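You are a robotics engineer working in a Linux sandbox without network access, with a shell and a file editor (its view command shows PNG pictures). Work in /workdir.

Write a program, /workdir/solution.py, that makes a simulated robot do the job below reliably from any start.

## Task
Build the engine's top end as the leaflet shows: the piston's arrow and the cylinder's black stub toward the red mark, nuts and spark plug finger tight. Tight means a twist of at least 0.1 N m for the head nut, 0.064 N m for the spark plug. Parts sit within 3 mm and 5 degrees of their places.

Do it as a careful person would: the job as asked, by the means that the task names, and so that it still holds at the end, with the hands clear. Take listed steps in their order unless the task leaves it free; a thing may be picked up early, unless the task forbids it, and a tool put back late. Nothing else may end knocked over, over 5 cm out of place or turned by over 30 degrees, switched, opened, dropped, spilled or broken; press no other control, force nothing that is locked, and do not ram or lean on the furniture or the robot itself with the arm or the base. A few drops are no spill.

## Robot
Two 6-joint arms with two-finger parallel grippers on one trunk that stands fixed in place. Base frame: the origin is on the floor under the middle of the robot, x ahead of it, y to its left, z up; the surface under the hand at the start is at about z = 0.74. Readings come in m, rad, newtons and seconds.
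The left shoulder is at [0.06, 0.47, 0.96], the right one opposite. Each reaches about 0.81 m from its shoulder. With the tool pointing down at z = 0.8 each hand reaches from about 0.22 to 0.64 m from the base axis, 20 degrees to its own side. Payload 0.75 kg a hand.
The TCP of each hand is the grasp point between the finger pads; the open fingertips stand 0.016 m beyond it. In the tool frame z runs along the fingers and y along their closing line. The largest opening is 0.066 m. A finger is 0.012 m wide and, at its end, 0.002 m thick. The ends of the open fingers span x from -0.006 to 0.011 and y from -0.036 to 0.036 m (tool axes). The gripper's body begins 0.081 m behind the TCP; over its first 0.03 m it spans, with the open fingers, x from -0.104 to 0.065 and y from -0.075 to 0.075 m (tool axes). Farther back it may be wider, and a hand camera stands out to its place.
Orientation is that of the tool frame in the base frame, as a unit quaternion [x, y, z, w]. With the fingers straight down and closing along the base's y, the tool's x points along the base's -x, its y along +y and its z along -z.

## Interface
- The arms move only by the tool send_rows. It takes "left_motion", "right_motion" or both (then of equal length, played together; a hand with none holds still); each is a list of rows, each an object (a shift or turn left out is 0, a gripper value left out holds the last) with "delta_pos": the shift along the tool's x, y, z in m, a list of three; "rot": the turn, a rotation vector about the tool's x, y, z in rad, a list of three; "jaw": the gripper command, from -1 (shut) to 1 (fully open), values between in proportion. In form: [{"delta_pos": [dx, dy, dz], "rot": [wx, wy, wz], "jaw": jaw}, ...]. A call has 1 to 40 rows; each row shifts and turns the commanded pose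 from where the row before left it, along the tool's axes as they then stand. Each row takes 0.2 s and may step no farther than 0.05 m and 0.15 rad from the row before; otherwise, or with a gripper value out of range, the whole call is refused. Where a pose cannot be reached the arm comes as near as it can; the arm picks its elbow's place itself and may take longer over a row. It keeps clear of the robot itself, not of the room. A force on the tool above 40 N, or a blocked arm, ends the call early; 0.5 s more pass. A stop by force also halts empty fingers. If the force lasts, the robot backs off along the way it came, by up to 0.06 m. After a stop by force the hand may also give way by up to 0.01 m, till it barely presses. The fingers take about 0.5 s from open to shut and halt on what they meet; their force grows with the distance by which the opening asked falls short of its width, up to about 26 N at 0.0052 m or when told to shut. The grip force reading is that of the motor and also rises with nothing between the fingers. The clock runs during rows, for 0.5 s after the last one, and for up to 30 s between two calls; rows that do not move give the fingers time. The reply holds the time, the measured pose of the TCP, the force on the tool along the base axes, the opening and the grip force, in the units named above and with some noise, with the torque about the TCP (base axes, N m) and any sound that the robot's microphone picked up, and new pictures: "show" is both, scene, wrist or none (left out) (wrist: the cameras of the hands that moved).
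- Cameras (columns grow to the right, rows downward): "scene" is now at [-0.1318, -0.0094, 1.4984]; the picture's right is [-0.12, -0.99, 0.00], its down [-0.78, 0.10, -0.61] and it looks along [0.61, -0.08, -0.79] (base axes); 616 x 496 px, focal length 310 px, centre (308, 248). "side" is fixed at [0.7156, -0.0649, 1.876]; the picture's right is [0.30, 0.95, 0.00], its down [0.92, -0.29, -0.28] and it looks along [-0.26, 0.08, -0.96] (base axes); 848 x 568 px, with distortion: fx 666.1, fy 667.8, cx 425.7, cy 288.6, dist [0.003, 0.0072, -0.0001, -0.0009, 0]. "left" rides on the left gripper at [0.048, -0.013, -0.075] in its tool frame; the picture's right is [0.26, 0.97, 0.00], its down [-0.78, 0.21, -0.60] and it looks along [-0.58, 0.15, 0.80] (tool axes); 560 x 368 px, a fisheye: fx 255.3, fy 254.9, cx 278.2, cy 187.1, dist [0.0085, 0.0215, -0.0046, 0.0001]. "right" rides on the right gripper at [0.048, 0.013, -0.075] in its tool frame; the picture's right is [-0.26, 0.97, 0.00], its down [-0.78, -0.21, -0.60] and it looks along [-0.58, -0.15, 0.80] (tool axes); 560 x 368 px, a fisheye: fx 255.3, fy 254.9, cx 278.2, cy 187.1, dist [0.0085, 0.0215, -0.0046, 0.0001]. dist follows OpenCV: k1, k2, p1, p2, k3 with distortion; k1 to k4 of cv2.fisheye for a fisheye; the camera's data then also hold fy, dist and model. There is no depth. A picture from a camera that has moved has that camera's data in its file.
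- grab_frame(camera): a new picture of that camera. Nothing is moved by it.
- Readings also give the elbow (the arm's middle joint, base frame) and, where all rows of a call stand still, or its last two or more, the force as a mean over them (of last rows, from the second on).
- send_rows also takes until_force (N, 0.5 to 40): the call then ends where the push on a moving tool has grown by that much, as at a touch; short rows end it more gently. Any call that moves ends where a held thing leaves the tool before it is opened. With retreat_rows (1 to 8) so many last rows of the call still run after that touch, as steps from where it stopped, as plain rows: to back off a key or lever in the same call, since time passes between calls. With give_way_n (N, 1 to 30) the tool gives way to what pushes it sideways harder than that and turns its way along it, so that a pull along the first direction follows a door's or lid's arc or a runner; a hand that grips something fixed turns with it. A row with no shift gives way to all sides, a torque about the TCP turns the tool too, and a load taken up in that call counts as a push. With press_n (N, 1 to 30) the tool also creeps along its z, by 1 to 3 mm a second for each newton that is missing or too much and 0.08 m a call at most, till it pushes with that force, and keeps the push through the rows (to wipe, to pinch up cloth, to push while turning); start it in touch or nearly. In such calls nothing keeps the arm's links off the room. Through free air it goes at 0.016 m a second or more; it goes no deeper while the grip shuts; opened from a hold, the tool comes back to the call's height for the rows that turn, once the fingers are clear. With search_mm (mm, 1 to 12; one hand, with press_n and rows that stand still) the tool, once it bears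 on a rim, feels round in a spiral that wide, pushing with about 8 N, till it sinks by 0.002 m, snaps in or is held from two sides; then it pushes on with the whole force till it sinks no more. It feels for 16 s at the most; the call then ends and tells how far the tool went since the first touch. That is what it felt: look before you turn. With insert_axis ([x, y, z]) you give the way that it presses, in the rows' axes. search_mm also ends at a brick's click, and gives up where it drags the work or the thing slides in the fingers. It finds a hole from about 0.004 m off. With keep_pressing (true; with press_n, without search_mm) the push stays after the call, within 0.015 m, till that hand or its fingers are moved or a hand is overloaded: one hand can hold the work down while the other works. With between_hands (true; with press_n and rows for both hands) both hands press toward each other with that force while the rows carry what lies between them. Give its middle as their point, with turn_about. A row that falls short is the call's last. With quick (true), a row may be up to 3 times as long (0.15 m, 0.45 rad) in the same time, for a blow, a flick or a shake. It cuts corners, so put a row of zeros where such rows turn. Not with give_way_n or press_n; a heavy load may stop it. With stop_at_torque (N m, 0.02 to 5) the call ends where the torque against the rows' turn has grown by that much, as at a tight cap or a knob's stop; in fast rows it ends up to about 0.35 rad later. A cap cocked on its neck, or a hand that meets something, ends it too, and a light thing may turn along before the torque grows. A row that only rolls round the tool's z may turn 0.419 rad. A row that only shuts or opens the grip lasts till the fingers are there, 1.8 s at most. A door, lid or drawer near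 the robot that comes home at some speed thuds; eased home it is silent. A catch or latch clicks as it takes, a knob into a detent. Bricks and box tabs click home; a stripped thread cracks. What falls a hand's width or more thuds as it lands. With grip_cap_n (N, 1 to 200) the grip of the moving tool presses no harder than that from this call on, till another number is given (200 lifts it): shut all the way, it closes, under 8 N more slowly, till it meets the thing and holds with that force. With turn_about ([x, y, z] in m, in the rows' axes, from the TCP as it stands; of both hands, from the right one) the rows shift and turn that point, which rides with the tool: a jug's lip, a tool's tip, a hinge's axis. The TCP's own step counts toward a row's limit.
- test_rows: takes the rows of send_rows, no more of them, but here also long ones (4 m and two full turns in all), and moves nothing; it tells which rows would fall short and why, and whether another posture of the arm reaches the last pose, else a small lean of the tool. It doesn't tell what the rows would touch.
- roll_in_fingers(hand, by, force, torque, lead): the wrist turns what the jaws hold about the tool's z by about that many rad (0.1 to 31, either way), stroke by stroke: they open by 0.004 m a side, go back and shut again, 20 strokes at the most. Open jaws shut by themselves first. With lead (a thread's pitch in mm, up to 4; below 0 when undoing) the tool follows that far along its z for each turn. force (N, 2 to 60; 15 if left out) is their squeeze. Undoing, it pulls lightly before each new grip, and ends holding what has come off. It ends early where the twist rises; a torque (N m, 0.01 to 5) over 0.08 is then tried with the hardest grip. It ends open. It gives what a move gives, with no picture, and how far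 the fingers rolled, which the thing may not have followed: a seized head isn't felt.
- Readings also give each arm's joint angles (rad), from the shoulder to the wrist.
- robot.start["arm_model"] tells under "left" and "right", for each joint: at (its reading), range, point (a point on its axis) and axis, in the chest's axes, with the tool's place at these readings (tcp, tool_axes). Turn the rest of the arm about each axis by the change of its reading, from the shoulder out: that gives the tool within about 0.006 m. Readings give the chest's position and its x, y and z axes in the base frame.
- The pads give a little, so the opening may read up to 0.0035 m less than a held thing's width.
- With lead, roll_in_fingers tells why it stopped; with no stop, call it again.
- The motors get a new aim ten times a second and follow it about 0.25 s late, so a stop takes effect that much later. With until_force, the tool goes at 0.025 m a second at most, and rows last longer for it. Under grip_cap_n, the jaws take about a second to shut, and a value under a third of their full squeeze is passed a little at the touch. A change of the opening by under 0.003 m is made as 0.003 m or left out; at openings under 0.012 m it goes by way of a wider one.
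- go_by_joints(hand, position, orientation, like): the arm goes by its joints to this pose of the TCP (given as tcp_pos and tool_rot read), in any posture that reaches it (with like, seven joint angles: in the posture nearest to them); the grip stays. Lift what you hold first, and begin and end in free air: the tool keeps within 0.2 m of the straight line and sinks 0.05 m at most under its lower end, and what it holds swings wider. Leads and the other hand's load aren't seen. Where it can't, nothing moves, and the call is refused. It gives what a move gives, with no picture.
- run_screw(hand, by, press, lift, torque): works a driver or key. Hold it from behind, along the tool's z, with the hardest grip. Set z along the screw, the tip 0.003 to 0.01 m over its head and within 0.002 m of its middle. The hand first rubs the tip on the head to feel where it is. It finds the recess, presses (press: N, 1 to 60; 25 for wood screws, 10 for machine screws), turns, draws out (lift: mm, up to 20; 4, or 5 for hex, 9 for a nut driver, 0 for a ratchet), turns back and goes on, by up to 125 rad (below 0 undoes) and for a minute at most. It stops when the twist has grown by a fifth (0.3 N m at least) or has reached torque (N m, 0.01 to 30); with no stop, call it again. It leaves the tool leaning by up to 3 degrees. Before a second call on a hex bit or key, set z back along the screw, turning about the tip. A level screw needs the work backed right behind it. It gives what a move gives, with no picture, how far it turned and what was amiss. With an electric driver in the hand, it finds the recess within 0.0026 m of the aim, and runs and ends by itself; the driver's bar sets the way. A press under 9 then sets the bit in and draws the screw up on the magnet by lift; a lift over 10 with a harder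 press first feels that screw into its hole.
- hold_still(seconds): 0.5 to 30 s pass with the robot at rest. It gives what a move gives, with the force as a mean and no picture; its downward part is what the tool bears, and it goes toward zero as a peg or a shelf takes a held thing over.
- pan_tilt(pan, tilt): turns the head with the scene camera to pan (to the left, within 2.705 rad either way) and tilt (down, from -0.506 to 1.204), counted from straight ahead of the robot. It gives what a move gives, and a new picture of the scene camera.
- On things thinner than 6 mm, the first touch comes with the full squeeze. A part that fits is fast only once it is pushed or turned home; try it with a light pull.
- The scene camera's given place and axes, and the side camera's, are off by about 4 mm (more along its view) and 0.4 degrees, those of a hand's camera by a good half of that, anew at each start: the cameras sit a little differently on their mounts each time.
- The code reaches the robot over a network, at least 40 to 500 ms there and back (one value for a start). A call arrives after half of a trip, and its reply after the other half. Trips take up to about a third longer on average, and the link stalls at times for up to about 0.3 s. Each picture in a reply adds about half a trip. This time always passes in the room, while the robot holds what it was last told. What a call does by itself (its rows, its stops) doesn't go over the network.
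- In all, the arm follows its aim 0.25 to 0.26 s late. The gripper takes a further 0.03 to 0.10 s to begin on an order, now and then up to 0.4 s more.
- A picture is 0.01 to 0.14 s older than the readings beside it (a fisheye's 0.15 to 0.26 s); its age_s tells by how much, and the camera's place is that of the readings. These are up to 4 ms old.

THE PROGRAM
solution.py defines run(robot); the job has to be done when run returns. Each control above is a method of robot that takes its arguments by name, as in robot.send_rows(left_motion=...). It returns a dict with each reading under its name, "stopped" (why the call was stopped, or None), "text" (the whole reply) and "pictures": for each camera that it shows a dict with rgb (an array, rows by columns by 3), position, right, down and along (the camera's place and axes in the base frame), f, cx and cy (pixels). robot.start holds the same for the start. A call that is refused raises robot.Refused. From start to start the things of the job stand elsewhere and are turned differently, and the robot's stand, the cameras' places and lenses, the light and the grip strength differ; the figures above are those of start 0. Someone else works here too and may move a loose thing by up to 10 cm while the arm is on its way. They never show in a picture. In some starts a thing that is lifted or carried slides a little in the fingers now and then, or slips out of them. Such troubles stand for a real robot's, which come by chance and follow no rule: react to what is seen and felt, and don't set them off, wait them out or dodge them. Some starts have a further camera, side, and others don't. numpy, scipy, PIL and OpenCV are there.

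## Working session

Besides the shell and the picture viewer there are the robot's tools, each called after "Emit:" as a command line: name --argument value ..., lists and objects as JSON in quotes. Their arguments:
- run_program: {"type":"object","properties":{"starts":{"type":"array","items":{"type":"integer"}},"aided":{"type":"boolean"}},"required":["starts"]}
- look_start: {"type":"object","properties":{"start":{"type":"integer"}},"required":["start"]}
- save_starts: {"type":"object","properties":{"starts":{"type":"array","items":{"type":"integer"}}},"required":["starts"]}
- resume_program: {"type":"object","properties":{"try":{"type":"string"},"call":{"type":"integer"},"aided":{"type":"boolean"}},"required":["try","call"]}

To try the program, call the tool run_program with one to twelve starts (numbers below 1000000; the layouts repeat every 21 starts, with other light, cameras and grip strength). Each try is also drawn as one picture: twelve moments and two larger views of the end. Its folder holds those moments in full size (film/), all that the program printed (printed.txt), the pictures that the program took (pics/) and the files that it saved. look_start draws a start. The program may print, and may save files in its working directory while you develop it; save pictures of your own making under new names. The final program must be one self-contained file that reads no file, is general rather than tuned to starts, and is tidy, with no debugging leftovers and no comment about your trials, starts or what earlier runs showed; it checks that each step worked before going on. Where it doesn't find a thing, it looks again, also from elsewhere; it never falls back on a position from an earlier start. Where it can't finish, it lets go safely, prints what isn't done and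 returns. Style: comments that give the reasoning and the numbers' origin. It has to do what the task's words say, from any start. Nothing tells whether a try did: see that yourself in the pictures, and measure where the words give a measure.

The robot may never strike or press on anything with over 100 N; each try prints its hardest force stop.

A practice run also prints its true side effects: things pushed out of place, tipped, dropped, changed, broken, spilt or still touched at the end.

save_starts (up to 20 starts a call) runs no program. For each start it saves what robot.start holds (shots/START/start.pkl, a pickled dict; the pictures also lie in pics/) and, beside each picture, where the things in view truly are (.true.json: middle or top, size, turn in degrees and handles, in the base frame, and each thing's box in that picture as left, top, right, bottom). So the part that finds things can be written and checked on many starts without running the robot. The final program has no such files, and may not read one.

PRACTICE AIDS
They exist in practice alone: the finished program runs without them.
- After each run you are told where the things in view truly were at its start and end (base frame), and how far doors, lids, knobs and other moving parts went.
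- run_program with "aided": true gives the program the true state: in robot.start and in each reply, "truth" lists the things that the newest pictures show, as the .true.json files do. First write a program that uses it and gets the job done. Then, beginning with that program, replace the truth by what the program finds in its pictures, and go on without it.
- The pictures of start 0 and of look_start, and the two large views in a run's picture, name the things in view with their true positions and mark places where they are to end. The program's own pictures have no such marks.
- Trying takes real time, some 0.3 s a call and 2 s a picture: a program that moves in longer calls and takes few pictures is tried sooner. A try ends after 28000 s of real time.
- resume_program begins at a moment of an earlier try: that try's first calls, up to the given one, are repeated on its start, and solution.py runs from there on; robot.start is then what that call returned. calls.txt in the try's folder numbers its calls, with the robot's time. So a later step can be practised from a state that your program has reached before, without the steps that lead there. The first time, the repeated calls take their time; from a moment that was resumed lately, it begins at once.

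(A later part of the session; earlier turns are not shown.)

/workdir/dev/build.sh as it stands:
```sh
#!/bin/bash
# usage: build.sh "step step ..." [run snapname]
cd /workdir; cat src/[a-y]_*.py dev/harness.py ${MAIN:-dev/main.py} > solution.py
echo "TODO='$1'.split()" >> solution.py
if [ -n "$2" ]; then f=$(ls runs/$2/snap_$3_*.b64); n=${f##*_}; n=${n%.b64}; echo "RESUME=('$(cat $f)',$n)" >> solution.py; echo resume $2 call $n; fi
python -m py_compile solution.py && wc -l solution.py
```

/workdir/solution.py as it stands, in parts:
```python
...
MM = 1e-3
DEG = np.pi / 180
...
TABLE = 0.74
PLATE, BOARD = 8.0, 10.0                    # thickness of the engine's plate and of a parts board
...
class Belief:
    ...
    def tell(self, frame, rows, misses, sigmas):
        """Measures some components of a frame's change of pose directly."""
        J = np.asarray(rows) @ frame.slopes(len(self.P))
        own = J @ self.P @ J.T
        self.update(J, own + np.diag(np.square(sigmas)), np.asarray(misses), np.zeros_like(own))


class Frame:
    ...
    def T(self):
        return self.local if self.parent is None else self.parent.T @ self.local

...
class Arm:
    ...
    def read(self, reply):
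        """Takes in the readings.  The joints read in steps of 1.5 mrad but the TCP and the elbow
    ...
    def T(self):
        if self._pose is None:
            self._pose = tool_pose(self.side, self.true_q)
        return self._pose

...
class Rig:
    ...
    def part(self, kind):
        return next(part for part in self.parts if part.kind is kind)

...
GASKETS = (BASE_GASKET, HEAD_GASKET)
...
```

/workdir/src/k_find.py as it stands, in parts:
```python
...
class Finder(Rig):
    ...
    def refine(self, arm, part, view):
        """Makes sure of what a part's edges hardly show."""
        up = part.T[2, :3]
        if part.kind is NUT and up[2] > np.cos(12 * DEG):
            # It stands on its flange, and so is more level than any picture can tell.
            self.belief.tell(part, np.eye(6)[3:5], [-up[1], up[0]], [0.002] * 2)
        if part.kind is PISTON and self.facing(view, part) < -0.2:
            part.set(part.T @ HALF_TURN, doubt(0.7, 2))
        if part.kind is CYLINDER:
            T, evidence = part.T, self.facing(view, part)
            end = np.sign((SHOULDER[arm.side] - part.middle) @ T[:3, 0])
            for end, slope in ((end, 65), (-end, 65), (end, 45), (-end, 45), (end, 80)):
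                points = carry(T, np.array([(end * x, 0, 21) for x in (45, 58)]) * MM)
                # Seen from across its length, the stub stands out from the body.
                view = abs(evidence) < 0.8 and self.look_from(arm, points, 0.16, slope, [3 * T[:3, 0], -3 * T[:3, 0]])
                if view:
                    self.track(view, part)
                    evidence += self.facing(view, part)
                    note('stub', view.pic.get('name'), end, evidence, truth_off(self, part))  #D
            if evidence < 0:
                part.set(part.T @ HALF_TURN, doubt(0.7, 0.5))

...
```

```bash
cd /workdir; tail -c 300 solution.py | cut -c1-100; tail -1 solution.py | rev | cut -c1-20 | rev; ls runs/023_start56 runs/022_start56 runs/018_start56 | head -60; head -5 runs/023_start56/notes.txt | cut -c1-200; head -3 runs/023_start56/calls.txt | cut -c1-200; cat dev/n.sh
```

```text
O66Q8RIv6k7Y1Vux1mA7UFMozMghad2yIEEjbfGmJdmjxIPfcEDC5hzzbblRXFn7xkx+9Mwl+9NVrE29Pjr9zDdlB1yewPFKjBNQ
runs/018_start56:
calls.txt
dev.pkl
film
film.png
notes.txt
pics
printed.txt
snap_s10_730.b64
snap_s11_876.b64
snap_s12_984.b64
snap_s1_55.b64
snap_s2_114.b64
snap_s3_195.b64
snap_s4_245.b64
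snap_s5_291.b64
snap_s6_336.b64
snap_s7_382.b64
snap_s8_499.b64
snap_s9_620.b64
solution.py

runs/022_start56:
calls.txt
dev.pkl
film
film.png
notes.txt
pics
printed.txt
solution.py

runs/023_start56:
calls.txt
dev.pkl
film
film.png
notes.txt
pics
printed.txt
solution.py
 170  422   fit 170_right engine 0.79 n15 s0.2  [-0.1 -0.3 0.2 -0.0 0.0 0.0]
 170  422   fit 170_right board 0.00 n0 s0.0 BAD [0.0 0.0 0.0 0.0 0.0 0.0]
 170  422   fit 170_right board 0.91 n110 s0.5  [-0.2 -0.0 -0.4 -0.0 -0.1 0.0]
 170  422   fit 170_right nut 0.60 n32 s0.3  [0.0 -0.1 -0.0 -0.3 0.1 0.4]
 170  422   spotted 170_right head gasket 0.63 TRUE [274. 145.   1.] yaw 7.0/6 tilt 0/2 est-true [-0.3 -4.1  3.7]
1 2.7 s send_rows
2 4.4 s send_rows
3 4.5 s grab_frame
#!/bin/bash
# n.sh run from to [all]
awk -v a=$2 -v b=$3 '$1>=a && $1<=b' /workdir/runs/$1/notes.txt | if [ -n "$4" ]; then grep -v "fit.*\(board\|hand [a-z]* 0\)"; else grep -v "  fit\|settle\|  hold"; fi | grep -v "stops so far" | cut -c1-${W:-200}bash: rev: command not found
bash: rev: command not found
```

```bash
cd /workdir; tail -1 runs/023_start56/solution.py | tail -c 30; echo; grep "^TODO" runs/023_start56/solution.py; W=220 dev/n.sh 023_start56 160 330 | head -50; grep -n "TROUBLE" runs/018_start56/notes.txt | head; ls runs | head -80 | tr '\n' ' '
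```

```text
7c+rd7+5Pbtm9/8Hx0lW2U=',167)

TODO='0 flat'.split()
 170  422   spotted 170_right head gasket 0.63 TRUE [274. 145.   1.] yaw 7.0/6 tilt 0/2 est-true [-0.3 -4.1  3.7]
 172  425   inspect 172_right head gasket 0.63 True [2.148 1.404]
 174  431   inspect 174_right head gasket 0.49 True [0.99 0.68]
 174  431 plan head gasket direct 12.39 0.5172 [inf, 11.0] -> 12.39 right False TRUE [274. 145.   1.] yaw 7.0/-174 tilt 0/0 est-true [ 0.1 -3.5  1.1]
 186  460 grip head gasket right at[ 0.  0. -3.] az180 p0 width 0.0574 off [-0.1 -0.2 -2.5 -0.0 -0.3 0.2] [-3.7 0.2 -2.9 0.1 -1.0 -0.1] TRUE [273. 147.   1.] yaw 7.0/-174 tilt 0/0 est-true [-2.  -4.5  1.1]
 189  465 bring head gasket 1.126
 199  501 align [0.3 0.9 -0.5 -0.0 0.5 0.1] TRUE [ -2.  -3. 176.] yaw -90.0/90 tilt 1/0 est-true [ 2.1 -1.8  1. ]
 204  518 align [-0.5 0.5 -2.1 0.1 0.5 0.3] TRUE [ -1.  -2. 175.] yaw -90.0/90 tilt 1/0 est-true [ 1.5 -1.7  0.4]
 209  536 align [-0.3 -0.6 0.4 -0.3 0.4 0.1] TRUE [ -1.  -2. 177.] yaw -90.0/90 tilt 1/1 est-true [ 2.6 -1.4  0.9]
 210  540 STOPPED stopped in row 5 (right hand): the held thing left the tool; the comma [1.4, -0.3, -0.4] [-11.6, -12.0, -4.8]
 210  540 TROUBLE the head gasket has slipped out
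 212  544   colour 212_right 77 0.73907447
 212  544   colour 212_left 52 0.25849244
 213  545 placed [-0.1 0.4 0.3 1.5 -0.1 -179.9] TRUE [-2. -1. 93.] yaw -90.0/90 tilt 0/1 est-true [ 1.5 -1.8  0.2]
 215  553 END cpu 14
003_start0 004_start0 004_start2 004_start8 005_start13 005_start16 006_start0 006_start13 006_start2 006_start8 007_start0 007_start13 008_start0 008_start13 009_start0 009_start13 010_start13 010_start8 011_start13 011_start8 012_start13 012_start9 013_start1 013_start13 013_start3 013_start5 013_start6 013_start8 014_start0 014_start1 014_start13 014_start2 014_start3 014_start5 014_start6 014_start8 015_start0 015_start1 015_start10 015_start12 015_start14 015_start16 015_start17 015_start2 015_start20 015_start5 015_start6 015_start9 016_start0 016_start1 016_start10 016_start12 016_start17 016_start2 016_start20 016_start5 017_start17 018_start38 018_start41 018_start43 018_start44 018_start45 018_start49 018_start50 018_start51 018_start55 018_start56 018_start58 018_start60 019_start38 020_start20 021_start20 022_start56 023_start56 
```

```bash
cd /workdir; python - <<'E'
import re
p='src/k_find.py'; s=open(p).read()
s=s.replace("""            self.belief.tell(part, np.eye(6)[3:5], [-up[1], up[0]], [0.002] * 2)
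""","""            self.belief.tell(part, np.eye(6)[3:5], [-up[1], up[0]], [0.002] * 2)
        if part.kind in GASKETS and up[2] > np.cos(3 * DEG):
            # So does a gasket that has fallen flat on the table or on a board.
            for below in np.array([TABLE, TABLE + BOARD * MM]) - part.T[2, 3]:
                if abs(below) < 2.5 * MM:
                    self.belief.tell(part, np.eye(6)[2:5], [below, -up[1], up[0]], [0.2 * MM, 0.002, 0.002])
""")
open(p,'w').write(s)
E
cp runs/023_start56/solution.py /tmp/old.py; dev/build.sh "0 flat"; tail -1 /tmp/old.py >> solution.py; tail -1 solution.py | tail -c 30; grep -n "GASKETS = " src/*; sed -n 165,170p runs/022_start56/calls.txt; wc -l runs/022_start56/calls.txt; tail -1 runs/022_start56/solution.py | tail -c 30
```

```text
2773 solution.py
7c+rd7+5Pbtm9/8Hx0lW2U=',167)
src/m_handle.py:15:GASKETS = (BASE_GASKET, HEAD_GASKET)
165 410.1 s send_rows
166 413.1 s send_rows
167 415.8 s send_rows
167 runs/022_start56/calls.txt
d7c+rd7+5Pbtm9/8Hx0lW2U=',55)
```

Emit:
resume_program --try "022_start56" --call 167 --aided true

```text
start 56: the program ran to its end; ended at 624 s after 79 calls; force stops 0; side effects: none; picture: runs/024_start56/film.png
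truly, at the start (base frame, m): piston middle [0.466, 0.087, 0.767], turned 84.0 degrees; wrist pin middle [0.379, 0.123, 0.766], turned -84.0 degrees; green base gasket middle [0.363, 0.242, 0.763], turned -84.0 degrees; finned cylinder middle [0.315, -0.02, 0.767], turned -106.0 degrees; copper head gasket middle [0.367, -0.342, 0.763], turned -75.0 degrees; cylinder head middle [0.521, -0.316, 0.761], turned -128.0 degrees; head nut middle [0.308, -0.131, 0.748], turned 76.0 degrees; head nut middle [0.365, -0.42, 0.758], turned 176.0 degrees; head nut middle [0.322, -0.194, 0.748], turned 76.0 degrees; head nut middle [0.413, -0.527, 0.748], turned 18.0 degrees; spark plug middle [0.349, -0.12, 0.748], turned 88.0 degrees; head parts board middle [0.436, -0.386, 0.753], turned -75.0 degrees; piston parts board middle [0.424, 0.188, 0.752], turned -84.0 degrees
truly, at the end (base frame, m): piston middle [0.466, 0.087, 0.767], turned 84.0 degrees; wrist pin middle [0.379, 0.123, 0.766], turned -84.0 degrees; green base gasket middle [0.363, 0.242, 0.763], turned -84.0 degrees; finned cylinder middle [0.315, -0.02, 0.767], turned -106.0 degrees; copper head gasket middle [0.462, -0.096, 0.833], turned -90.0 degrees; cylinder head middle [0.521, -0.316, 0.761], turned -128.0 degrees; head nut middle [0.308, -0.131, 0.748], turned 76.0 degrees; head nut middle [0.365, -0.42, 0.758], turned 176.0 degrees; head nut middle [0.322, -0.194, 0.748], turned 76.0 degrees; head nut middle [0.413, -0.527, 0.748], turned 18.0 degrees; spark plug middle [0.349, -0.12, 0.748], turned 88.0 degrees; head parts board middle [0.436, -0.386, 0.753], turned -75.0 degrees; piston parts board middle [0.424, 0.188, 0.752], turned -84.0 degrees; folded blue t-shirt middle [0.48, 0.754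, 0.769], turned -89.0 degrees; folded blue t-shirt middle [0.488, 0.745, 0.749], turned -91.0 degrees
 246  624 END cpu 20.19
```

```bash
cd /workdir; W=220 dev/n.sh 024_start56 160 330 | head -50
```

```text
 170  422   spotted 170_right head gasket 0.59 TRUE [274. 145.   1.] yaw 7.0/7 tilt 0/2 est-true [-0.3 -4.   3.6]
 172  425   inspect 172_right head gasket 0.64 True [1.998 1.614]
 174  431   inspect 174_right head gasket 0.53 True [0.925 0.655]
 174  431 plan head gasket direct 44.76 0.5172 [inf, 23.6] -> 44.7 right (array([ 0.367, -0.343,  0.761]), -76) TRUE [274. 145.   1.] yaw 7.0/-174 tilt 0/0 est-true [-0.5 -3.5 -0.3]
 186  461 grip head gasket right at[0. 0. 0.] az180 p0 width 0.0574 off [0.6 -0.8 0.5 0.1 -0.1 -0.2] [-0.3 -2.3 0.8 0.0 -0.2 -0.0] TRUE [276. 146.   1.] yaw 7.0/-174 tilt 0/0 est-true [-1.4 -1.4 -0.2]
 193  480 put at [-0.0 1.5 -2.1 0.6 -0.1 0.2]
 198  488   inspect 198_right head gasket 0.84 True [2.751 0.472]
 200  493   inspect 200_right head gasket 0.68 True [1.035 0.497]
 200  493 plan head gasket direct 0.8313 0.5172 [inf, 0.2] -> 0.8313 right False TRUE [245. -95.  23.] yaw 105.0/104 tilt 0/0 est-true [-0.2 -1.7  0.1]
 213  524 grip head gasket right at[-1.  0. -3.] az0 p-15 width 0.0574 off [0.3 -0.6 0.0 -0.1 0.2 -0.0] [0.4 -0.3 0.4 -0.1 0.2 -0.1] TRUE [245. -95.  23.] yaw 105.0/104 tilt 0/0 est-true [-0.2 -1.8  0.1]
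 216  529 bring head gasket 0.5525
 228  573 align [0.1 -0.2 -2.0 0.0 -0.0 -0.0] TRUE [ -2.  -2. 175.] yaw -90.0/-90 tilt 0/0 est-true [ 2.  -2.2  0.2]
 233  590 align [-0.5 0.2 -1.2 -0.1 0.2 0.0] TRUE [ -2.  -2. 175.] yaw -90.0/-90 tilt 0/0 est-true [ 2.4 -1.6  1.1]
 235  594 enter head gasket (0, 0) short 0.6186 [-0.0 0.6 -7.4 0.4 -0.5 0.0] TRUE [ -2.  -2. 165.] yaw -90.0/-90 tilt 1/1 est-true [ 2.7 -2.2  0.9]
 236  599 advance F 0 0 0 [0.3 -0.6 46.2 0.1 -0.1 0.1]
 237  601 advance F 0 0 0 [0.0 -0.2 27.8 0.1 -0.1 0.0]
 238  603 advance F 0 0 0 [-0.1 0.4 9.2 0.1 -0.1 -0.1]
 239  604 advance F 0 0 0 [-0.2 0.6 0.9 0.1 -0.1 -0.1]
 240  605 sunk [-0.1 0.5 8.3 -0.2 -0.7 -0.1] TRUE [ -2.  -2. 101.] yaw -90.0/-90 tilt 0/1 est-true [ 2.6 -1.9 -0. ]
 244  613 placed [0.1 -0.4 0.7 -0.3 -1.2 -0.1] TRUE [-1. -3. 93.] yaw -90.0/-90 tilt 0/1 est-true [ 2.8 -1.1  0.4]
 245  618 route fails at 0.025 right [[ 0.641  0.596  1.251  0.225  1.148  2.142]
 245  618 route fails at 0.016 right [[ 0.641  0.596  1.251  0.225  1.148  2.142]
 246  624 END cpu 20.19
```

```bash
cd /workdir; dev/build.sh 12; tail -2 solution.py | cut -c1-100
```

```text
2773 solution.py
    job.attempt(lambda: job.stack(p,DECK,STUD_TOP,8),4)
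TODO='12'.split()
```

Emit:
run_program --starts '[63,65,66,70,71,73,75,76,79,80,81,83]' --aided true

```text
start 63: the program ran to its end; ended at 3268 s after 1045 calls; force stops 0; side effects: none; picture: runs/025_start63/film.png
truly, at the start (base frame, m): piston middle [0.623, 0.086, 0.757], turned 2.0 degrees; wrist pin middle [0.37, 0.187, 0.766], turned -89.0 degrees; green base gasket middle [0.365, 0.307, 0.763], turned -89.0 degrees; finned cylinder middle [0.565, 0.273, 0.772], turned -53.0 degrees; copper head gasket middle [0.481, -0.289, 0.763], turned -67.0 degrees; cylinder head middle [0.56, -0.207, 0.761], turned -33.0 degrees; head nut middle [0.322, -0.069, 0.748], turned 29.0 degrees; head nut middle [0.682, -0.305, 0.748], turned -70.0 degrees; head nut middle [0.417, 0.0, 0.756], turned 157.0 degrees; head nut middle [0.474, -0.446, 0.748], turned -158.0 degrees; spark plug middle [0.291, -0.333, 0.748], turned -49.0 degrees; piston parts board middle [0.421, 0.248, 0.752], turned -89.0 degrees
truly, at the end (base frame, m): piston middle [0.463, -0.045, 0.866], turned -90.0 degrees; wrist pin middle [0.465, -0.045, 0.865], turned 90.0 degrees; green base gasket middle [0.463, -0.044, 0.833], turned 90.0 degrees; finned cylinder middle [0.463, -0.05, 0.86], turned -91.0 degrees; copper head gasket middle [0.464, -0.046, 0.888], turned 90.0 degrees; cylinder head middle [0.463, -0.045, 0.9], turned 89.0 degrees; head nut middle [0.483, -0.019, 0.912], turned 84.0 degrees; head nut middle [0.442, -0.071, 0.912], turned -26.0 degrees; head nut middle [0.483, -0.071, 0.912], turned -131.0 degrees; head nut middle [0.442, -0.019, 0.912], turned -171.0 degrees; spark plug middle [0.463, -0.045, 0.93], turned -61.0 degrees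; piston parts board middle [0.421, 0.246, 0.752], turned -89.0 degrees; head parts board middle [0.555, -0.322, 0.753], turned -67.0 degrees
trouble: the piston isn't to be found
1045 3268 END cpu 274.1

start 65: the program ran to its end; ended at 1659 s after 650 calls; force stops 0; side effects: none; picture: runs/025_start65/film.png
truly, at the start (base frame, m): piston middle [0.428, 0.025, 0.757], turned -112.0 degrees; wrist pin middle [0.469, 0.16, 0.766], turned -102.0 degrees; green base gasket middle [0.49, 0.278, 0.763], turned -102.0 degrees; finned cylinder middle [0.468, 0.108, 0.777], turned -12.0 degrees; copper head gasket middle [0.569, -0.244, 0.763], turned -87.0 degrees; cylinder head middle [0.7, -0.278, 0.761], turned 141.0 degrees; head nut middle [0.402, -0.046, 0.748], turned 133.0 degrees; head nut middle [0.393, -0.11, 0.748], turned 85.0 degrees; head nut middle [0.486, -0.312, 0.748], turned 67.0 degrees; head nut middle [0.637, -0.364, 0.758], turned 143.0 degrees; spark plug middle [0.465, -0.077, 0.748], turned -44.0 degrees; piston parts board middle [0.532, 0.208, 0.752], turned -102.0 degrees
truly, at the end (base frame, m): piston middle [0.563, -0.044, 0.866], turned -90.0 degrees; wrist pin middle [0.472, 0.166, 0.766], turned -102.0 degrees; green base gasket middle [0.564, -0.044, 0.833], turned -90.0 degrees; finned cylinder middle [0.479, 0.127, 0.777], turned -11.0 degrees; copper head gasket middle [0.569, -0.244, 0.763], turned -87.0 degrees; cylinder head middle [0.7, -0.278, 0.761], turned 141.0 degrees; head nut middle [0.402, -0.046, 0.748], turned 133.0 degrees; head nut middle [0.393, -0.11, 0.748], turned 85.0 degrees; head nut middle [0.486, -0.312, 0.748], turned 67.0 degrees; head nut middle [0.637,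 -0.364, 0.758], turned 143.0 degrees; spark plug middle [0.465, -0.077, 0.748], turned -44.0 degrees; piston parts board middle [0.535, 0.214, 0.752], turned -102.0 degrees; head parts board middle [0.627, -0.301, 0.753], turned -87.0 degrees
trouble: the pin isn't to be found
trouble: the pin isn't to be found
trouble: the pin isn't to be found
trouble: the pin isn't to be found
GAVE UP the wrist pin
 650 1659 END cpu 326.3

start 66: the program ran to its end; ended at 2850 s after 967 calls; force stops 0; side effects: none; picture: runs/025_start66/film.png
truly, at the start (base frame, m): piston middle [0.422, -0.132, 0.757], turned 60.0 degrees; wrist pin middle [0.424, 0.131, 0.766], turned -105.0 degrees; green base gasket middle [0.453, 0.247, 0.763], turned -105.0 degrees; finned cylinder middle [0.543, 0.143, 0.777], turned 56.0 degrees; copper head gasket middle [0.423, -0.291, 0.763], turned -89.0 degrees; cylinder head middle [0.52, -0.255, 0.761], turned 143.0 degrees; head nut middle [0.328, -0.315, 0.748], turned -118.0 degrees; head nut middle [0.659, -0.224, 0.748], turned 166.0 degrees; head nut middle [0.366, -0.023, 0.748], turned 20.0 degrees; head nut middle [0.534, -0.375, 0.758], turned 19.0 degrees; spark plug middle [0.483, -0.36, 0.758], turned -163.0 degrees; head parts board middle [0.479, -0.351, 0.753], turned -89.0 degrees; piston parts board middle [0.49, 0.175, 0.752], turned -105.0 degrees
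truly, at the end (base frame, m): piston middle [0.513, -0.095, 0.866], turned -90.0 degrees; wrist pin middle [0.514, -0.095, 0.865], turned -90.0 degrees; green base gasket middle [0.513, -0.095, 0.833], turned -90.0 degrees; finned cylinder middle [0.514, -0.1, 0.86], turned -90.0 degrees; copper head gasket middle [0.514, -0.095, 0.888], turned 90.0 degrees; cylinder head middle [0.513, -0.094, 0.9], turned -90.0 degrees; head nut middle [0.492, -0.069, 0.912], turned 51.0 degrees; head nut middle [0.533, -0.069, 0.912], turned -162.0 degrees; head nut middle [0.492, -0.121, 0.912], turned 47.0 degrees; head nut middle [0.533, -0.121, 0.912], turned 171.0 degrees; spark plug middle [0.513, -0.094, 0.93], turned -69.0 degrees; head parts board middle [0.479, -0.351, 0.753], turned -89.0 degrees; piston parts board middle [0.491, 0.175, 0.752], turned -105.0 degrees; folded blue t-shirt middle [0.53, 0.754, 0.769], turned -89.0 degrees; folded blue t-shirt middle [0.538, 0.745, 0.749], turned -91.0 degrees
 967 2850 END cpu 220.8

start 70: the program ran to its end; ended at 3362 s after 1073 calls; force stops 1, the hardest at 40 N; side effects: none; picture: runs/025_start70/film.png
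truly, at the start (base frame, m): piston middle [0.437, 0.205, 0.767], turned -170.0 degrees; wrist pin middle [0.438, 0.165, 0.766], turned -96.0 degrees; green base gasket middle [0.448, 0.285, 0.763], turned -96.0 degrees; finned cylinder middle [0.554, 0.3, 0.777], turned -70.0 degrees; copper head gasket middle [0.397, -0.24, 0.763], turned -88.0 degrees; cylinder head middle [0.61, -0.013, 0.751], turned -79.0 degrees; head nut middle [0.31, -0.255, 0.748], turned 13.0 degrees; head nut middle [0.319, -0.007, 0.748], turned -36.0 degrees; head nut middle [0.342, -0.067, 0.748], turned -107.0 degrees; head nut middle [0.555, -0.31, 0.758], turned 92.0 degrees; spark plug middle [0.603, -0.334, 0.748], turned 85.0 degrees; head parts board middle [0.454, -0.298, 0.753], turned -88.0 degrees; piston parts board middle [0.496, 0.219, 0.752], turned -96.0 degrees
truly, at the end (base frame, m): piston middle [0.463, -0.045, 0.866], turned -91.0 degrees; wrist pin middle [0.465, -0.045, 0.865], turned 89.0 degrees; green base gasket middle [0.463, -0.044, 0.833], turned 90.0 degrees; finned cylinder middle [0.464, -0.05, 0.86], turned -90.0 degrees; copper head gasket middle [0.462, -0.045, 0.888], turned 90.0 degrees; cylinder head middle [0.463, -0.045, 0.9], turned -90.0 degrees; head nut middle [0.483, -0.071, 0.912], turned 173.0 degrees; head nut middle [0.483, -0.019, 0.912], turned -95.0 degrees; head nut middle [0.442, -0.019, 0.912], turned -1.0 degrees; head nut middle [0.442, -0.071, 0.912], turned 164.0 degrees; spark plug middle [0.463, -0.045, 0.93], turned -130.0 degrees; head parts board middle [0.454, -0.298, 0.753], turned -88.0 degrees; piston parts board middle [0.496, 0.218, 0.752], turned -96.0 degrees
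trouble: the cylinder has slipped out
trouble: the cylinder isn't to be found
1073 3362 END cpu 264.1

start 71: the program ran to its end; ended at 2837 s after 988 calls; force stops 0; side effects: none; picture: runs/025_start71/film.png
truly, at the start (base frame, m): piston middle [0.474, -0.058, 0.765], turned 83.0 degrees; wrist pin middle [0.366, 0.098, 0.766], turned -93.0 degrees; green base gasket middle [0.37, 0.218, 0.763], turned -93.0 degrees; finned cylinder middle [0.546, 0.032, 0.773], turned -69.0 degrees; copper head gasket middle [0.393, -0.34, 0.763], turned -90.0 degrees; cylinder head middle [0.399, -0.143, 0.759], turned 92.0 degrees; head nut middle [0.509, -0.204, 0.756], turned 40.0 degrees; head nut middle [0.275, -0.33, 0.748], turned -8.0 degrees; head nut middle [0.541, -0.459, 0.758], turned -133.0 degrees; head nut middle [0.304, -0.456, 0.748], turned -99.0 degrees; spark plug middle [0.584, -0.415, 0.748], turned 68.0 degrees; piston parts board middle [0.422, 0.155, 0.752], turned -93.0 degrees; head parts board middle [0.448, -0.4, 0.753], turned -90.0 degrees
truly, at the end (base frame, m): piston middle [0.463, -0.145, 0.866], turned -90.0 degrees; wrist pin middle [0.464, -0.145, 0.865], turned 89.0 degrees; green base gasket middle [0.464, -0.144, 0.833], turned 90.0 degrees; finned cylinder middle [0.464, -0.15, 0.86], turned -90.0 degrees; copper head gasket middle [0.462, -0.145, 0.888], turned -90.0 degrees; cylinder head middle [0.464, -0.145, 0.9], turned -90.0 degrees; head nut middle [0.442, -0.119, 0.912], turned -86.0 degrees; head nut middle [0.442, -0.171, 0.912], turned 139.0 degrees; head nut middle [0.483, -0.171, 0.912], turned -73.0 degrees; head nut middle [0.483, -0.119, 0.912], turned -128.0 degrees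; spark plug middle [0.464, -0.145, 0.93], turned -59.0 degrees; head parts board middle [0.448, -0.4, 0.753], turned -90.0 degrees; piston parts board middle [0.422, 0.155, 0.752], turned -93.0 degrees; folded blue t-shirt middle [0.48, 0.704, 0.769], turned -89.0 degrees; folded blue t-shirt middle [0.488, 0.695, 0.749], turned -91.0 degrees
trouble: the head has slipped out
 988 2837 END cpu 280.3

start 73: the program ran to its end; ended at 3143 s after 957 calls; force stops 0; side effects: none; picture: runs/025_start73/film.png
truly, at the start (base frame, m): piston middle [0.626, -0.064, 0.757], turned 34.0 degrees; wrist pin middle [0.369, 0.094, 0.766], turned -112.0 degrees; green base gasket middle [0.411, 0.206, 0.763], turned -112.0 degrees; finned cylinder middle [0.575, 0.105, 0.772], turned -25.0 degrees; copper head gasket middle [0.393, -0.34, 0.763], turned -90.0 degrees; cylinder head middle [0.469, -0.557, 0.751], turned 4.0 degrees; head nut middle [0.571, -0.419, 0.748], turned -88.0 degrees; head nut middle [0.363, -0.238, 0.748], turned 100.0 degrees; head nut middle [0.295, -0.362, 0.748], turned 50.0 degrees; head nut middle [0.295, -0.46, 0.748], turned -69.0 degrees; spark plug middle [0.487, -0.26, 0.748], turned -174.0 degrees; piston parts board middle [0.44, 0.13, 0.752], turned -112.0 degrees; head parts board middle [0.448, -0.4, 0.753], turned -90.0 degrees
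truly, at the end (base frame, m): piston middle [0.464, -0.145, 0.866], turned -90.0 degrees; wrist pin middle [0.465, -0.145, 0.865], turned -89.0 degrees; green base gasket middle [0.463, -0.145, 0.833], turned -90.0 degrees; finned cylinder middle [0.464, -0.15, 0.86], turned -90.0 degrees; copper head gasket middle [0.462, -0.146, 0.888], turned -90.0 degrees; cylinder head middle [0.463, -0.144, 0.9], turned -90.0 degrees; head nut middle [0.483, -0.119, 0.912], turned 67.0 degrees; head nut middle [0.483, -0.171, 0.912], turned 164.0 degrees; head nut middle [0.442, -0.119, 0.912], turned -127.0 degrees; head nut middle [0.442, -0.171, 0.912], turned 77.0 degrees; spark plug middle [0.463, -0.144, 0.93], turned -150.0 degrees; head parts board middle [0.448, -0.4, 0.753], turned -90.0 degrees; folded blue t-shirt middle [0.48, 0.704, 0.769], turned -89.0 degrees; folded blue t-shirt middle [0.488, 0.695, 0.749], turned -91.0 degrees; piston parts board middle [0.44, 0.13, 0.752], turned -112.0 degrees
trouble: the nut has slipped out
 957 3142 END cpu 238.6

start 75: the program ran to its end; ended at 1971 s after 667 calls; force stops 0; side effects: none; picture: runs/025_start75/film.png
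truly, at the start (base frame, m): piston middle [0.285, 0.04, 0.763], turned 90.0 degrees; wrist pin middle [0.351, 0.094, 0.766], turned -96.0 degrees; green base gasket middle [0.36, 0.214, 0.763], turned -96.0 degrees; finned cylinder middle [0.485, 0.267, 0.776], turned -107.0 degrees; copper head gasket middle [0.477, -0.361, 0.763], turned -104.0 degrees; cylinder head middle [0.563, -0.432, 0.761], turned -125.0 degrees; head nut middle [0.513, -0.571, 0.747], turned 156.0 degrees; head nut middle [0.544, -0.205, 0.748], turned -180.0 degrees; head nut middle [0.424, -0.297, 0.747], turned -106.0 degrees; head nut middle [0.359, -0.318, 0.748], turned 78.0 degrees; spark plug middle [0.504, -0.283, 0.748], turned 34.0 degrees; folded blue t-shirt middle [0.48, 0.704, 0.769], turned -89.0 degrees; folded blue t-shirt middle [0.488, 0.695, 0.749], turned -91.0 degrees; piston parts board middle [0.409, 0.149, 0.752], turned -96.0 degrees; head parts board middle [0.516, -0.433, 0.753], turned -104.0 degrees
truly, at the end (base frame, m): piston middle [0.464, -0.145, 0.866], turned -90.0 degrees; wrist pin middle [0.464, -0.145, 0.865], turned -90.0 degrees; green base gasket middle [0.462, -0.144, 0.833], turned -90.0 degrees; finned cylinder middle [0.464, -0.15, 0.86], turned -90.0 degrees; copper head gasket middle [0.464, -0.145, 0.888], turned -91.0 degrees; cylinder head middle [0.563, -0.432, 0.761], turned -125.0 degrees; head nut middle [0.513, -0.571, 0.747], turned 156.0 degrees; head nut middle [0.544, -0.205, 0.748], turned -180.0 degrees; head nut middle [0.424, -0.297, 0.747], turned -106.0 degrees; head nut middle [0.359, -0.318, 0.748], turned 78.0 degrees; spark plug middle [0.504, -0.283, 0.748], turned 34.0 degrees; head parts board middle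 [0.516, -0.433, 0.753], turned -104.0 degrees; piston parts board middle [0.409, 0.148, 0.752], turned -96.0 degrees; folded blue t-shirt middle [0.48, 0.704, 0.769], turned -89.0 degrees; folded blue t-shirt middle [0.488, 0.695, 0.749], turned -91.0 degrees
trouble: the pin isn't where it was
trouble: the head gasket has slipped out
trouble: the head gasket isn't to be found
trouble: the head gasket isn't to be found
trouble: the head gasket isn't to be found
GAVE UP the head gasket
 667 1970 END cpu 286.6

start 76: the program ran to its end; ended at 2965 s after 953 calls; force stops 3, the hardest at 40 N; side effects: none; picture: runs/025_start76/film.png
truly, at the start (base frame, m): piston middle [0.537, 0.071, 0.757], turned 78.0 degrees; wrist pin middle [0.405, 0.183, 0.766], turned -95.0 degrees; green base gasket middle [0.412, 0.303, 0.763], turned -95.0 degrees; finned cylinder middle [0.318, 0.032, 0.767], turned 98.0 degrees; copper head gasket middle [0.468, -0.221, 0.763], turned -80.0 degrees; cylinder head middle [0.31, -0.155, 0.751], turned 102.0 degrees; head nut middle [0.369, -0.267, 0.748], turned -37.0 degrees; head nut middle [0.374, -0.166, 0.748], turned 30.0 degrees; head nut middle [0.465, -0.419, 0.748], turned 0.0 degrees; head nut middle [0.287, -0.466, 0.748], turned 121.0 degrees; spark plug middle [0.592, -0.402, 0.748], turned -66.0 degrees; piston parts board middle [0.462, 0.238, 0.752], turned -95.0 degrees; head parts board middle [0.532, -0.27, 0.753], turned -80.0 degrees; top end leaflet middle [0.705, 0.114, 0.873], turned -86.0 degrees
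truly, at the end (base frame, m): piston middle [0.463, -0.045, 0.866], turned -90.0 degrees; wrist pin middle [0.464, -0.046, 0.865], turned -90.0 degrees; green base gasket middle [0.463, -0.045, 0.833], turned 90.0 degrees; finned cylinder middle [0.463, -0.051, 0.86], turned -91.0 degrees; copper head gasket middle [0.463, -0.045, 0.888], turned -90.0 degrees; cylinder head middle [0.463, -0.045, 0.9], turned -91.0 degrees; head nut middle [0.442, -0.019, 0.912], turned -58.0 degrees; head nut middle [0.484, -0.071, 0.912], turned 122.0 degrees; head nut middle [0.483, -0.019, 0.912], turned 129.0 degrees; head nut middle [0.442, -0.071, 0.912], turned 117.0 degrees; spark plug middle [0.463, -0.045, 0.93], turned -180.0 degrees; piston parts board middle [0.462, 0.238, 0.752], turned -95.0 degrees; head parts board middle [0.532, -0.27, 0.753], turned -80.0 degrees
trouble: the nut has slipped out
 953 2965 END cpu 221.4

start 79: the program ran to its end; ended at 2826 s after 926 calls; force stops 0; side effects: none; picture: runs/025_start79/film.png
truly, at the start (base frame, m): piston middle [0.6, -0.043, 0.757], turned 131.0 degrees; wrist pin middle [0.434, 0.106, 0.766], turned -98.0 degrees; green base gasket middle [0.448, 0.226, 0.763], turned -98.0 degrees; finned cylinder middle [0.344, 0.11, 0.772], turned -152.0 degrees; copper head gasket middle [0.389, -0.335, 0.763], turned -90.0 degrees; cylinder head middle [0.354, -0.575, 0.751], turned -14.0 degrees; head nut middle [0.461, -0.315, 0.758], turned 123.0 degrees; head nut middle [0.538, -0.391, 0.758], turned -128.0 degrees; head nut middle [0.485, -0.537, 0.748], turned -28.0 degrees; head nut middle [0.477, -0.257, 0.747], turned 9.0 degrees; spark plug middle [0.331, -0.219, 0.748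], turned -10.0 degrees; head parts board middle [0.444, -0.395, 0.753], turned -90.0 degrees; piston parts board middle [0.494, 0.158, 0.752], turned -98.0 degrees
truly, at the end (base frame, m): piston middle [0.463, -0.145, 0.866], turned -90.0 degrees; wrist pin middle [0.465, -0.145, 0.865], turned -90.0 degrees; green base gasket middle [0.462, -0.145, 0.833], turned -90.0 degrees; finned cylinder middle [0.463, -0.15, 0.86], turned -91.0 degrees; copper head gasket middle [0.464, -0.145, 0.888], turned 90.0 degrees; cylinder head middle [0.463, -0.144, 0.9], turned -90.0 degrees; head nut middle [0.483, -0.171, 0.912], turned 161.0 degrees; head nut middle [0.483, -0.119, 0.912], turned -74.0 degrees; head nut middle [0.442, -0.119, 0.912], turned -32.0 degrees; head nut middle [0.442, -0.171, 0.912], turned 74.0 degrees; spark plug middle [0.463, -0.144, 0.93], turned -160.0 degrees; head parts board middle [0.444, -0.395, 0.753], turned -90.0 degrees; folded blue t-shirt middle [0.48, 0.704, 0.769], turned -89.0 degrees; folded blue t-shirt middle [0.488, 0.695, 0.749], turned -91.0 degrees; piston parts board middle [0.495, 0.156, 0.752], turned -98.0 degrees
 926 2826 END cpu 239.5

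start 80: the program ran to its end; ended at 1382 s after 558 calls; force stops 0; side effects: none; picture: runs/025_start80/film.png
truly, at the start (base frame, m): piston middle [0.427, -0.085, 0.757], turned 19.0 degrees; wrist pin middle [0.491, 0.146, 0.766], turned -85.0 degrees; green base gasket middle [0.479, 0.265, 0.763], turned -85.0 degrees; finned cylinder middle [0.692, 0.206, 0.767], turned 90.0 degrees; copper head gasket middle [0.579, -0.229, 0.763], turned -92.0 degrees; cylinder head middle [0.76, -0.252, 0.758], turned -117.0 degrees; head nut middle [0.466, -0.227, 0.748], turned -114.0 degrees; head nut middle [0.516, -0.12, 0.756], turned -93.0 degrees; head nut middle [0.403, -0.35, 0.748], turned 13.0 degrees; head nut middle [0.385, -0.142, 0.748], turned -104.0 degrees; spark plug middle [0.689, -0.26, 0.758], turned 55.0 degrees; piston parts board middle [0.538, 0.21, 0.752], turned -85.0 degrees
truly, at the end (base frame, m): piston middle [0.563, -0.045, 0.866], turned -91.0 degrees; wrist pin middle [0.565, -0.045, 0.865], turned -90.0 degrees; green base gasket middle [0.564, -0.045, 0.833], turned -90.0 degrees; finned cylinder middle [0.692, 0.206, 0.767], turned 90.0 degrees; copper head gasket middle [0.579, -0.229, 0.763], turned -92.0 degrees; cylinder head middle [0.76, -0.252, 0.758], turned -117.0 degrees; head nut middle [0.466, -0.227, 0.748], turned -114.0 degrees; head nut middle [0.516, -0.12, 0.756], turned -93.0 degrees; head nut middle [0.403, -0.35, 0.748], turned 13.0 degrees; head nut middle [0.385, -0.142, 0.748], turned -104.0 degrees; spark plug middle [0.689, -0.26, 0.758], turned 55.0 degrees; piston parts board middle [0.538, 0.21, 0.752], turned -85.0 degrees; head parts board middle [0.632, -0.291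, 0.753], turned -92.0 degrees
trouble: the piston has slipped out
trouble: the cylinder isn't to be found
trouble: the cylinder isn't to be found
trouble: the cylinder isn't to be found
trouble: the cylinder isn't to be found
GAVE UP the cylinder
 558 1382 END cpu 258.8

start 81: the program ran to its end; ended at 3632 s after 1155 calls; force stops 0; side effects: none; picture: runs/025_start81/film.png
truly, at the start (base frame, m): piston middle [0.324, 0.043, 0.757], turned -50.0 degrees; wrist pin middle [0.364, 0.185, 0.766], turned -102.0 degrees; green base gasket middle [0.385, 0.303, 0.763], turned -102.0 degrees; finned cylinder middle [0.497, 0.25, 0.777], turned -155.0 degrees; copper head gasket middle [0.488, -0.269, 0.763], turned -92.0 degrees; cylinder head middle [0.585, -0.085, 0.751], turned -82.0 degrees; head nut middle [0.591, -0.299, 0.758], turned 57.0 degrees; head nut middle [0.488, -0.176, 0.748], turned -124.0 degrees; head nut middle [0.334, -0.511, 0.748], turned -27.0 degrees; head nut middle [0.638, -0.358, 0.758], turned 60.0 degrees; spark plug middle [0.588, -0.234, 0.758], turned 172.0 degrees; piston parts board middle [0.427, 0.233, 0.752], turned -102.0 degrees; head parts board middle [0.54, -0.331, 0.753], turned -92.0 degrees
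truly, at the end (base frame, m): piston middle [0.463, -0.045, 0.866], turned -90.0 degrees; wrist pin middle [0.464, -0.045, 0.865], turned 90.0 degrees; green base gasket middle [0.462, -0.045, 0.833], turned 90.0 degrees; finned cylinder middle [0.462, -0.05, 0.86], turned -90.0 degrees; copper head gasket middle [0.463, -0.045, 0.888], turned -90.0 degrees; cylinder head middle [0.463, -0.045, 0.9], turned -91.0 degrees; head nut middle [0.442, -0.071, 0.912], turned 105.0 degrees; head nut middle [0.442, -0.019, 0.912], turned -122.0 degrees; head nut middle [0.483, -0.071, 0.912], turned -177.0 degrees; head nut middle [0.483, -0.019, 0.912], turned 146.0 degrees; spark plug middle [0.463, -0.045, 0.93], turned -61.0 degrees; piston parts board middle [0.427, 0.232, 0.752], turned -102.0 degrees; head parts board middle [0.54, -0.331, 0.753], turned -92.0 degrees
trouble: the piston sticks on its way in
trouble: the piston can't reach its place as it is held
trouble: the head has slipped out
trouble: the head has slipped out
trouble: the nut has slipped out
1155 3632 END cpu 288.5

start 83: the program ran to its end; ended at 1517 s after 591 calls; force stops 0; side effects: none; picture: runs/025_start83/film.png
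truly, at the start (base frame, m): piston middle [0.622, -0.167, 0.757], turned 131.0 degrees; wrist pin middle [0.505, 0.143, 0.766], turned -90.0 degrees; green base gasket middle [0.502, 0.263, 0.763], turned -90.0 degrees; finned cylinder middle [0.663, 0.305, 0.776], turned -104.0 degrees; copper head gasket middle [0.474, -0.263, 0.763], turned -90.0 degrees; cylinder head middle [0.351, -0.465, 0.751], turned 158.0 degrees; head nut middle [0.392, -0.262, 0.748], turned 140.0 degrees; head nut middle [0.473, -0.137, 0.756], turned -47.0 degrees; head nut middle [0.467, -0.348, 0.758], turned 20.0 degrees; head nut middle [0.528, -0.03, 0.756], turned 169.0 degrees; spark plug middle [0.524, -0.452, 0.748], turned 104.0 degrees; piston parts board middle [0.557, 0.203, 0.752], turned -90.0 degrees
truly, at the end (base frame, m): piston middle [0.513, -0.095, 0.866], turned -90.0 degrees; wrist pin middle [0.514, -0.095, 0.865], turned -90.0 degrees; green base gasket middle [0.513, -0.095, 0.833], turned -90.0 degrees; finned cylinder middle [0.513, -0.1, 0.86], turned -90.0 degrees; copper head gasket middle [0.513, -0.1, 0.914], turned -91.0 degrees; cylinder head middle [0.351, -0.465, 0.751], turned 158.0 degrees; head nut middle [0.392, -0.262, 0.748], turned 140.0 degrees; head nut middle [0.473, -0.137, 0.756], turned -47.0 degrees; head nut middle [0.467, -0.348, 0.758], turned 20.0 degrees; head nut middle [0.528, -0.03, 0.756], turned 169.0 degrees; spark plug middle [0.524, -0.452, 0.748], turned 104.0 degrees; head parts board middle [0.529, -0.323, 0.753], turned -90.0 degrees; piston parts board middle [0.557, 0.203, 0.752], turned -90.0 degrees; folded blue t-shirt middle [0.53, 0.754, 0.769], turned -89.0 degrees
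trouble: the head gasket has slipped out
trouble: the head gasket isn't to be found
trouble: the head gasket isn't to be found
trouble: the head gasket isn't to be found
GAVE UP the head gasket
 591 1517 END cpu 235.8
```

```bash
cd /workdir; grep -H "TROUBLE\|SLID\|GAVE" runs/025_*/notes.txt | cut -c6-150 | sed 's/notes.txt//'; grep -n "pin\|=====" runs/025_start65/notes.txt | grep -v "  fit" | cut -c1-200 | head -40
```

```text
025_start63/: 135  363 TROUBLE the piston isn't to be found
025_start65/: 285  766 TROUBLE the pin isn't to be found
025_start65/: 427 1118 TROUBLE the pin isn't to be found
025_start65/: 569 1466 TROUBLE the pin isn't to be found
025_start65/: 649 1656 TROUBLE the pin isn't to be found
025_start65/: 649 1656 GAVE UP the wrist pin
025_start70/: 228  660   hold [0.196 0.554 0.   ] SLID [0.0 0.0 0.0 0.0 0.0 0.0]
025_start70/: 313  887 TROUBLE the cylinder has slipped out
025_start70/: 355 1014 TROUBLE the cylinder isn't to be found
025_start71/: 392 1056 TROUBLE the head has slipped out
025_start73/: 101  293   hold [0.397 0.706 0.708] SLID [1.4 0.7 -8.0 -0.6 -0.4 -1.3]
025_start73/: 110  324   hold [0.393 0.612 0.678] SLID [-2.0 -0.6 1.1 -0.1 -3.2 1.1]
025_start73/: 115  338   hold [0.512 0.726 0.726] SLID [0.3 -0.2 0.0 -0.0 -4.5 0.0]
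025_start73/: 441 1330 TROUBLE the nut has slipped out
025_start75/: 187  599   hold [0.433 0.561 0.568] SLID [-1.8 -2.6 -1.9 -6.3 5.0 2.3]
025_start75/: 213  676 TROUBLE the pin isn't where it was
025_start75/: 351 1068   hold [0.313 0.664 0.66 ] SLID [0.9 -0.7 -9.1 -0.9 -0.5 -0.1]
025_start75/: 413 1245 TROUBLE the head gasket has slipped out
025_start75/: 501 1503 TROUBLE the head gasket isn't to be found
025_start75/: 583 1738 TROUBLE the head gasket isn't to be found
025_start75/: 666 1968 TROUBLE the head gasket isn't to be found
025_start75/: 666 1968 GAVE UP the head gasket
025_start76/:  85  257   hold [0.614 0.671 0.801] SLID [0.2 -0.0 0.2 0.1 3.9 -0.0]
025_start76/: 754 2289 TROUBLE the nut has slipped out
025_start80/: 130  335 TROUBLE the piston has slipped out
025_start80/: 319  796 TROUBLE the cylinder isn't to be found
025_start80/: 398  989 TROUBLE the cylinder isn't to be found
025_start80/: 478 1186 TROUBLE the cylinder isn't to be found
025_start80/: 557 1379 TROUBLE the cylinder isn't to be found
025_start80/: 557 1379 GAVE UP the cylinder
025_start81/: 152  463   hold [0.473 0.686 0.668] SLID [0.8 -0.1 0.2 0.2 -6.3 -5.8]
025_start81/: 196  616   hold [0.435 0.712 0.712] SLID [7.4 0.3 1.2 0.7 -15.4 -1.1]
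025_start81/: 198  625   hold [0.307 0.65  0.65 ] SLID [7.8 0.9 0.8 2.0 -16.0 -0.1]
025_start81/: 211  680 TROUBLE the piston sticks on its way in
025_start81/: 213  689   hold [0.481 0.603] SLID [1.8 0.3 -0.5 0.6 -5.1 -0.2]
025_start81/: 222  717 TROUBLE the piston can't reach its place as it is held
025_start81/: 401 1251   hold [0.332 0.637 0.631] SLID [0.7 -0.1 -5.5 -0.0 -0.6 -0.0]
025_start81/: 469 1450 TROUBLE the head has slipped out
025_start81/: 489 1497 TROUBLE the head has slipped out
025_start81/: 569 1743 TROUBLE the nut has slipped out
025_start83/: 335  870 TROUBLE the head gasket has slipped out
025_start83/: 420 1088 TROUBLE the head gasket isn't to be found
025_start83/: 505 1303 TROUBLE the head gasket isn't to be found
025_start83/: 590 1515 TROUBLE the head gasket isn't to be found
025_start83/: 590 1515 GAVE UP the head gasket
1:   0    0 ===== finding the parts
43:  30   86   spotted 030_left pin 0.66 TRUE [-203.  -96.   26.] yaw -102.0/167 tilt 90/0 est-true [ 1.6  2.1 -6.3]
99:  57  156 ===== the base gasket
178: 119  313 ===== the piston
324: 196  547 ===== the wrist pin
328: 200  558   inspect 200_right pin 0.43 False False
332: 202  562   inspect 202_right pin 0.32 False False
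336: 204  568   inspect 204_right pin 0.36 False False
510: 285  766 TROUBLE the pin isn't to be found
637: 341  906   spotted 341_left pin 0.48 TRUE [-210.  -94.   26.] yaw -102.0/175 tilt 90/5 est-true [ 3.3  1.2 -7.6]
641: 343  910   inspect 343_left pin 0.67 False False
645: 345  916   inspect 345_left pin 0.45 False False
650: 347  923   inspect 347_left pin 0.37 False False
819: 427 1118 TROUBLE the pin isn't to be found
945: 483 1256   spotted 483_left pin 0.57 TRUE [-210.  -94.   26.] yaw -102.0/169 tilt 90/3 est-true [ 3.6  3.  -7.3]
952: 485 1260   inspect 485_left pin 0.53 False False
956: 487 1267   inspect 487_left pin 0.43 False False
960: 489 1274   inspect 489_left pin 0.35 False False
1135: 569 1466 TROUBLE the pin isn't to be found
1310: 649 1656 TROUBLE the pin isn't to be found
1311: 649 1656 GAVE UP the wrist pin
```

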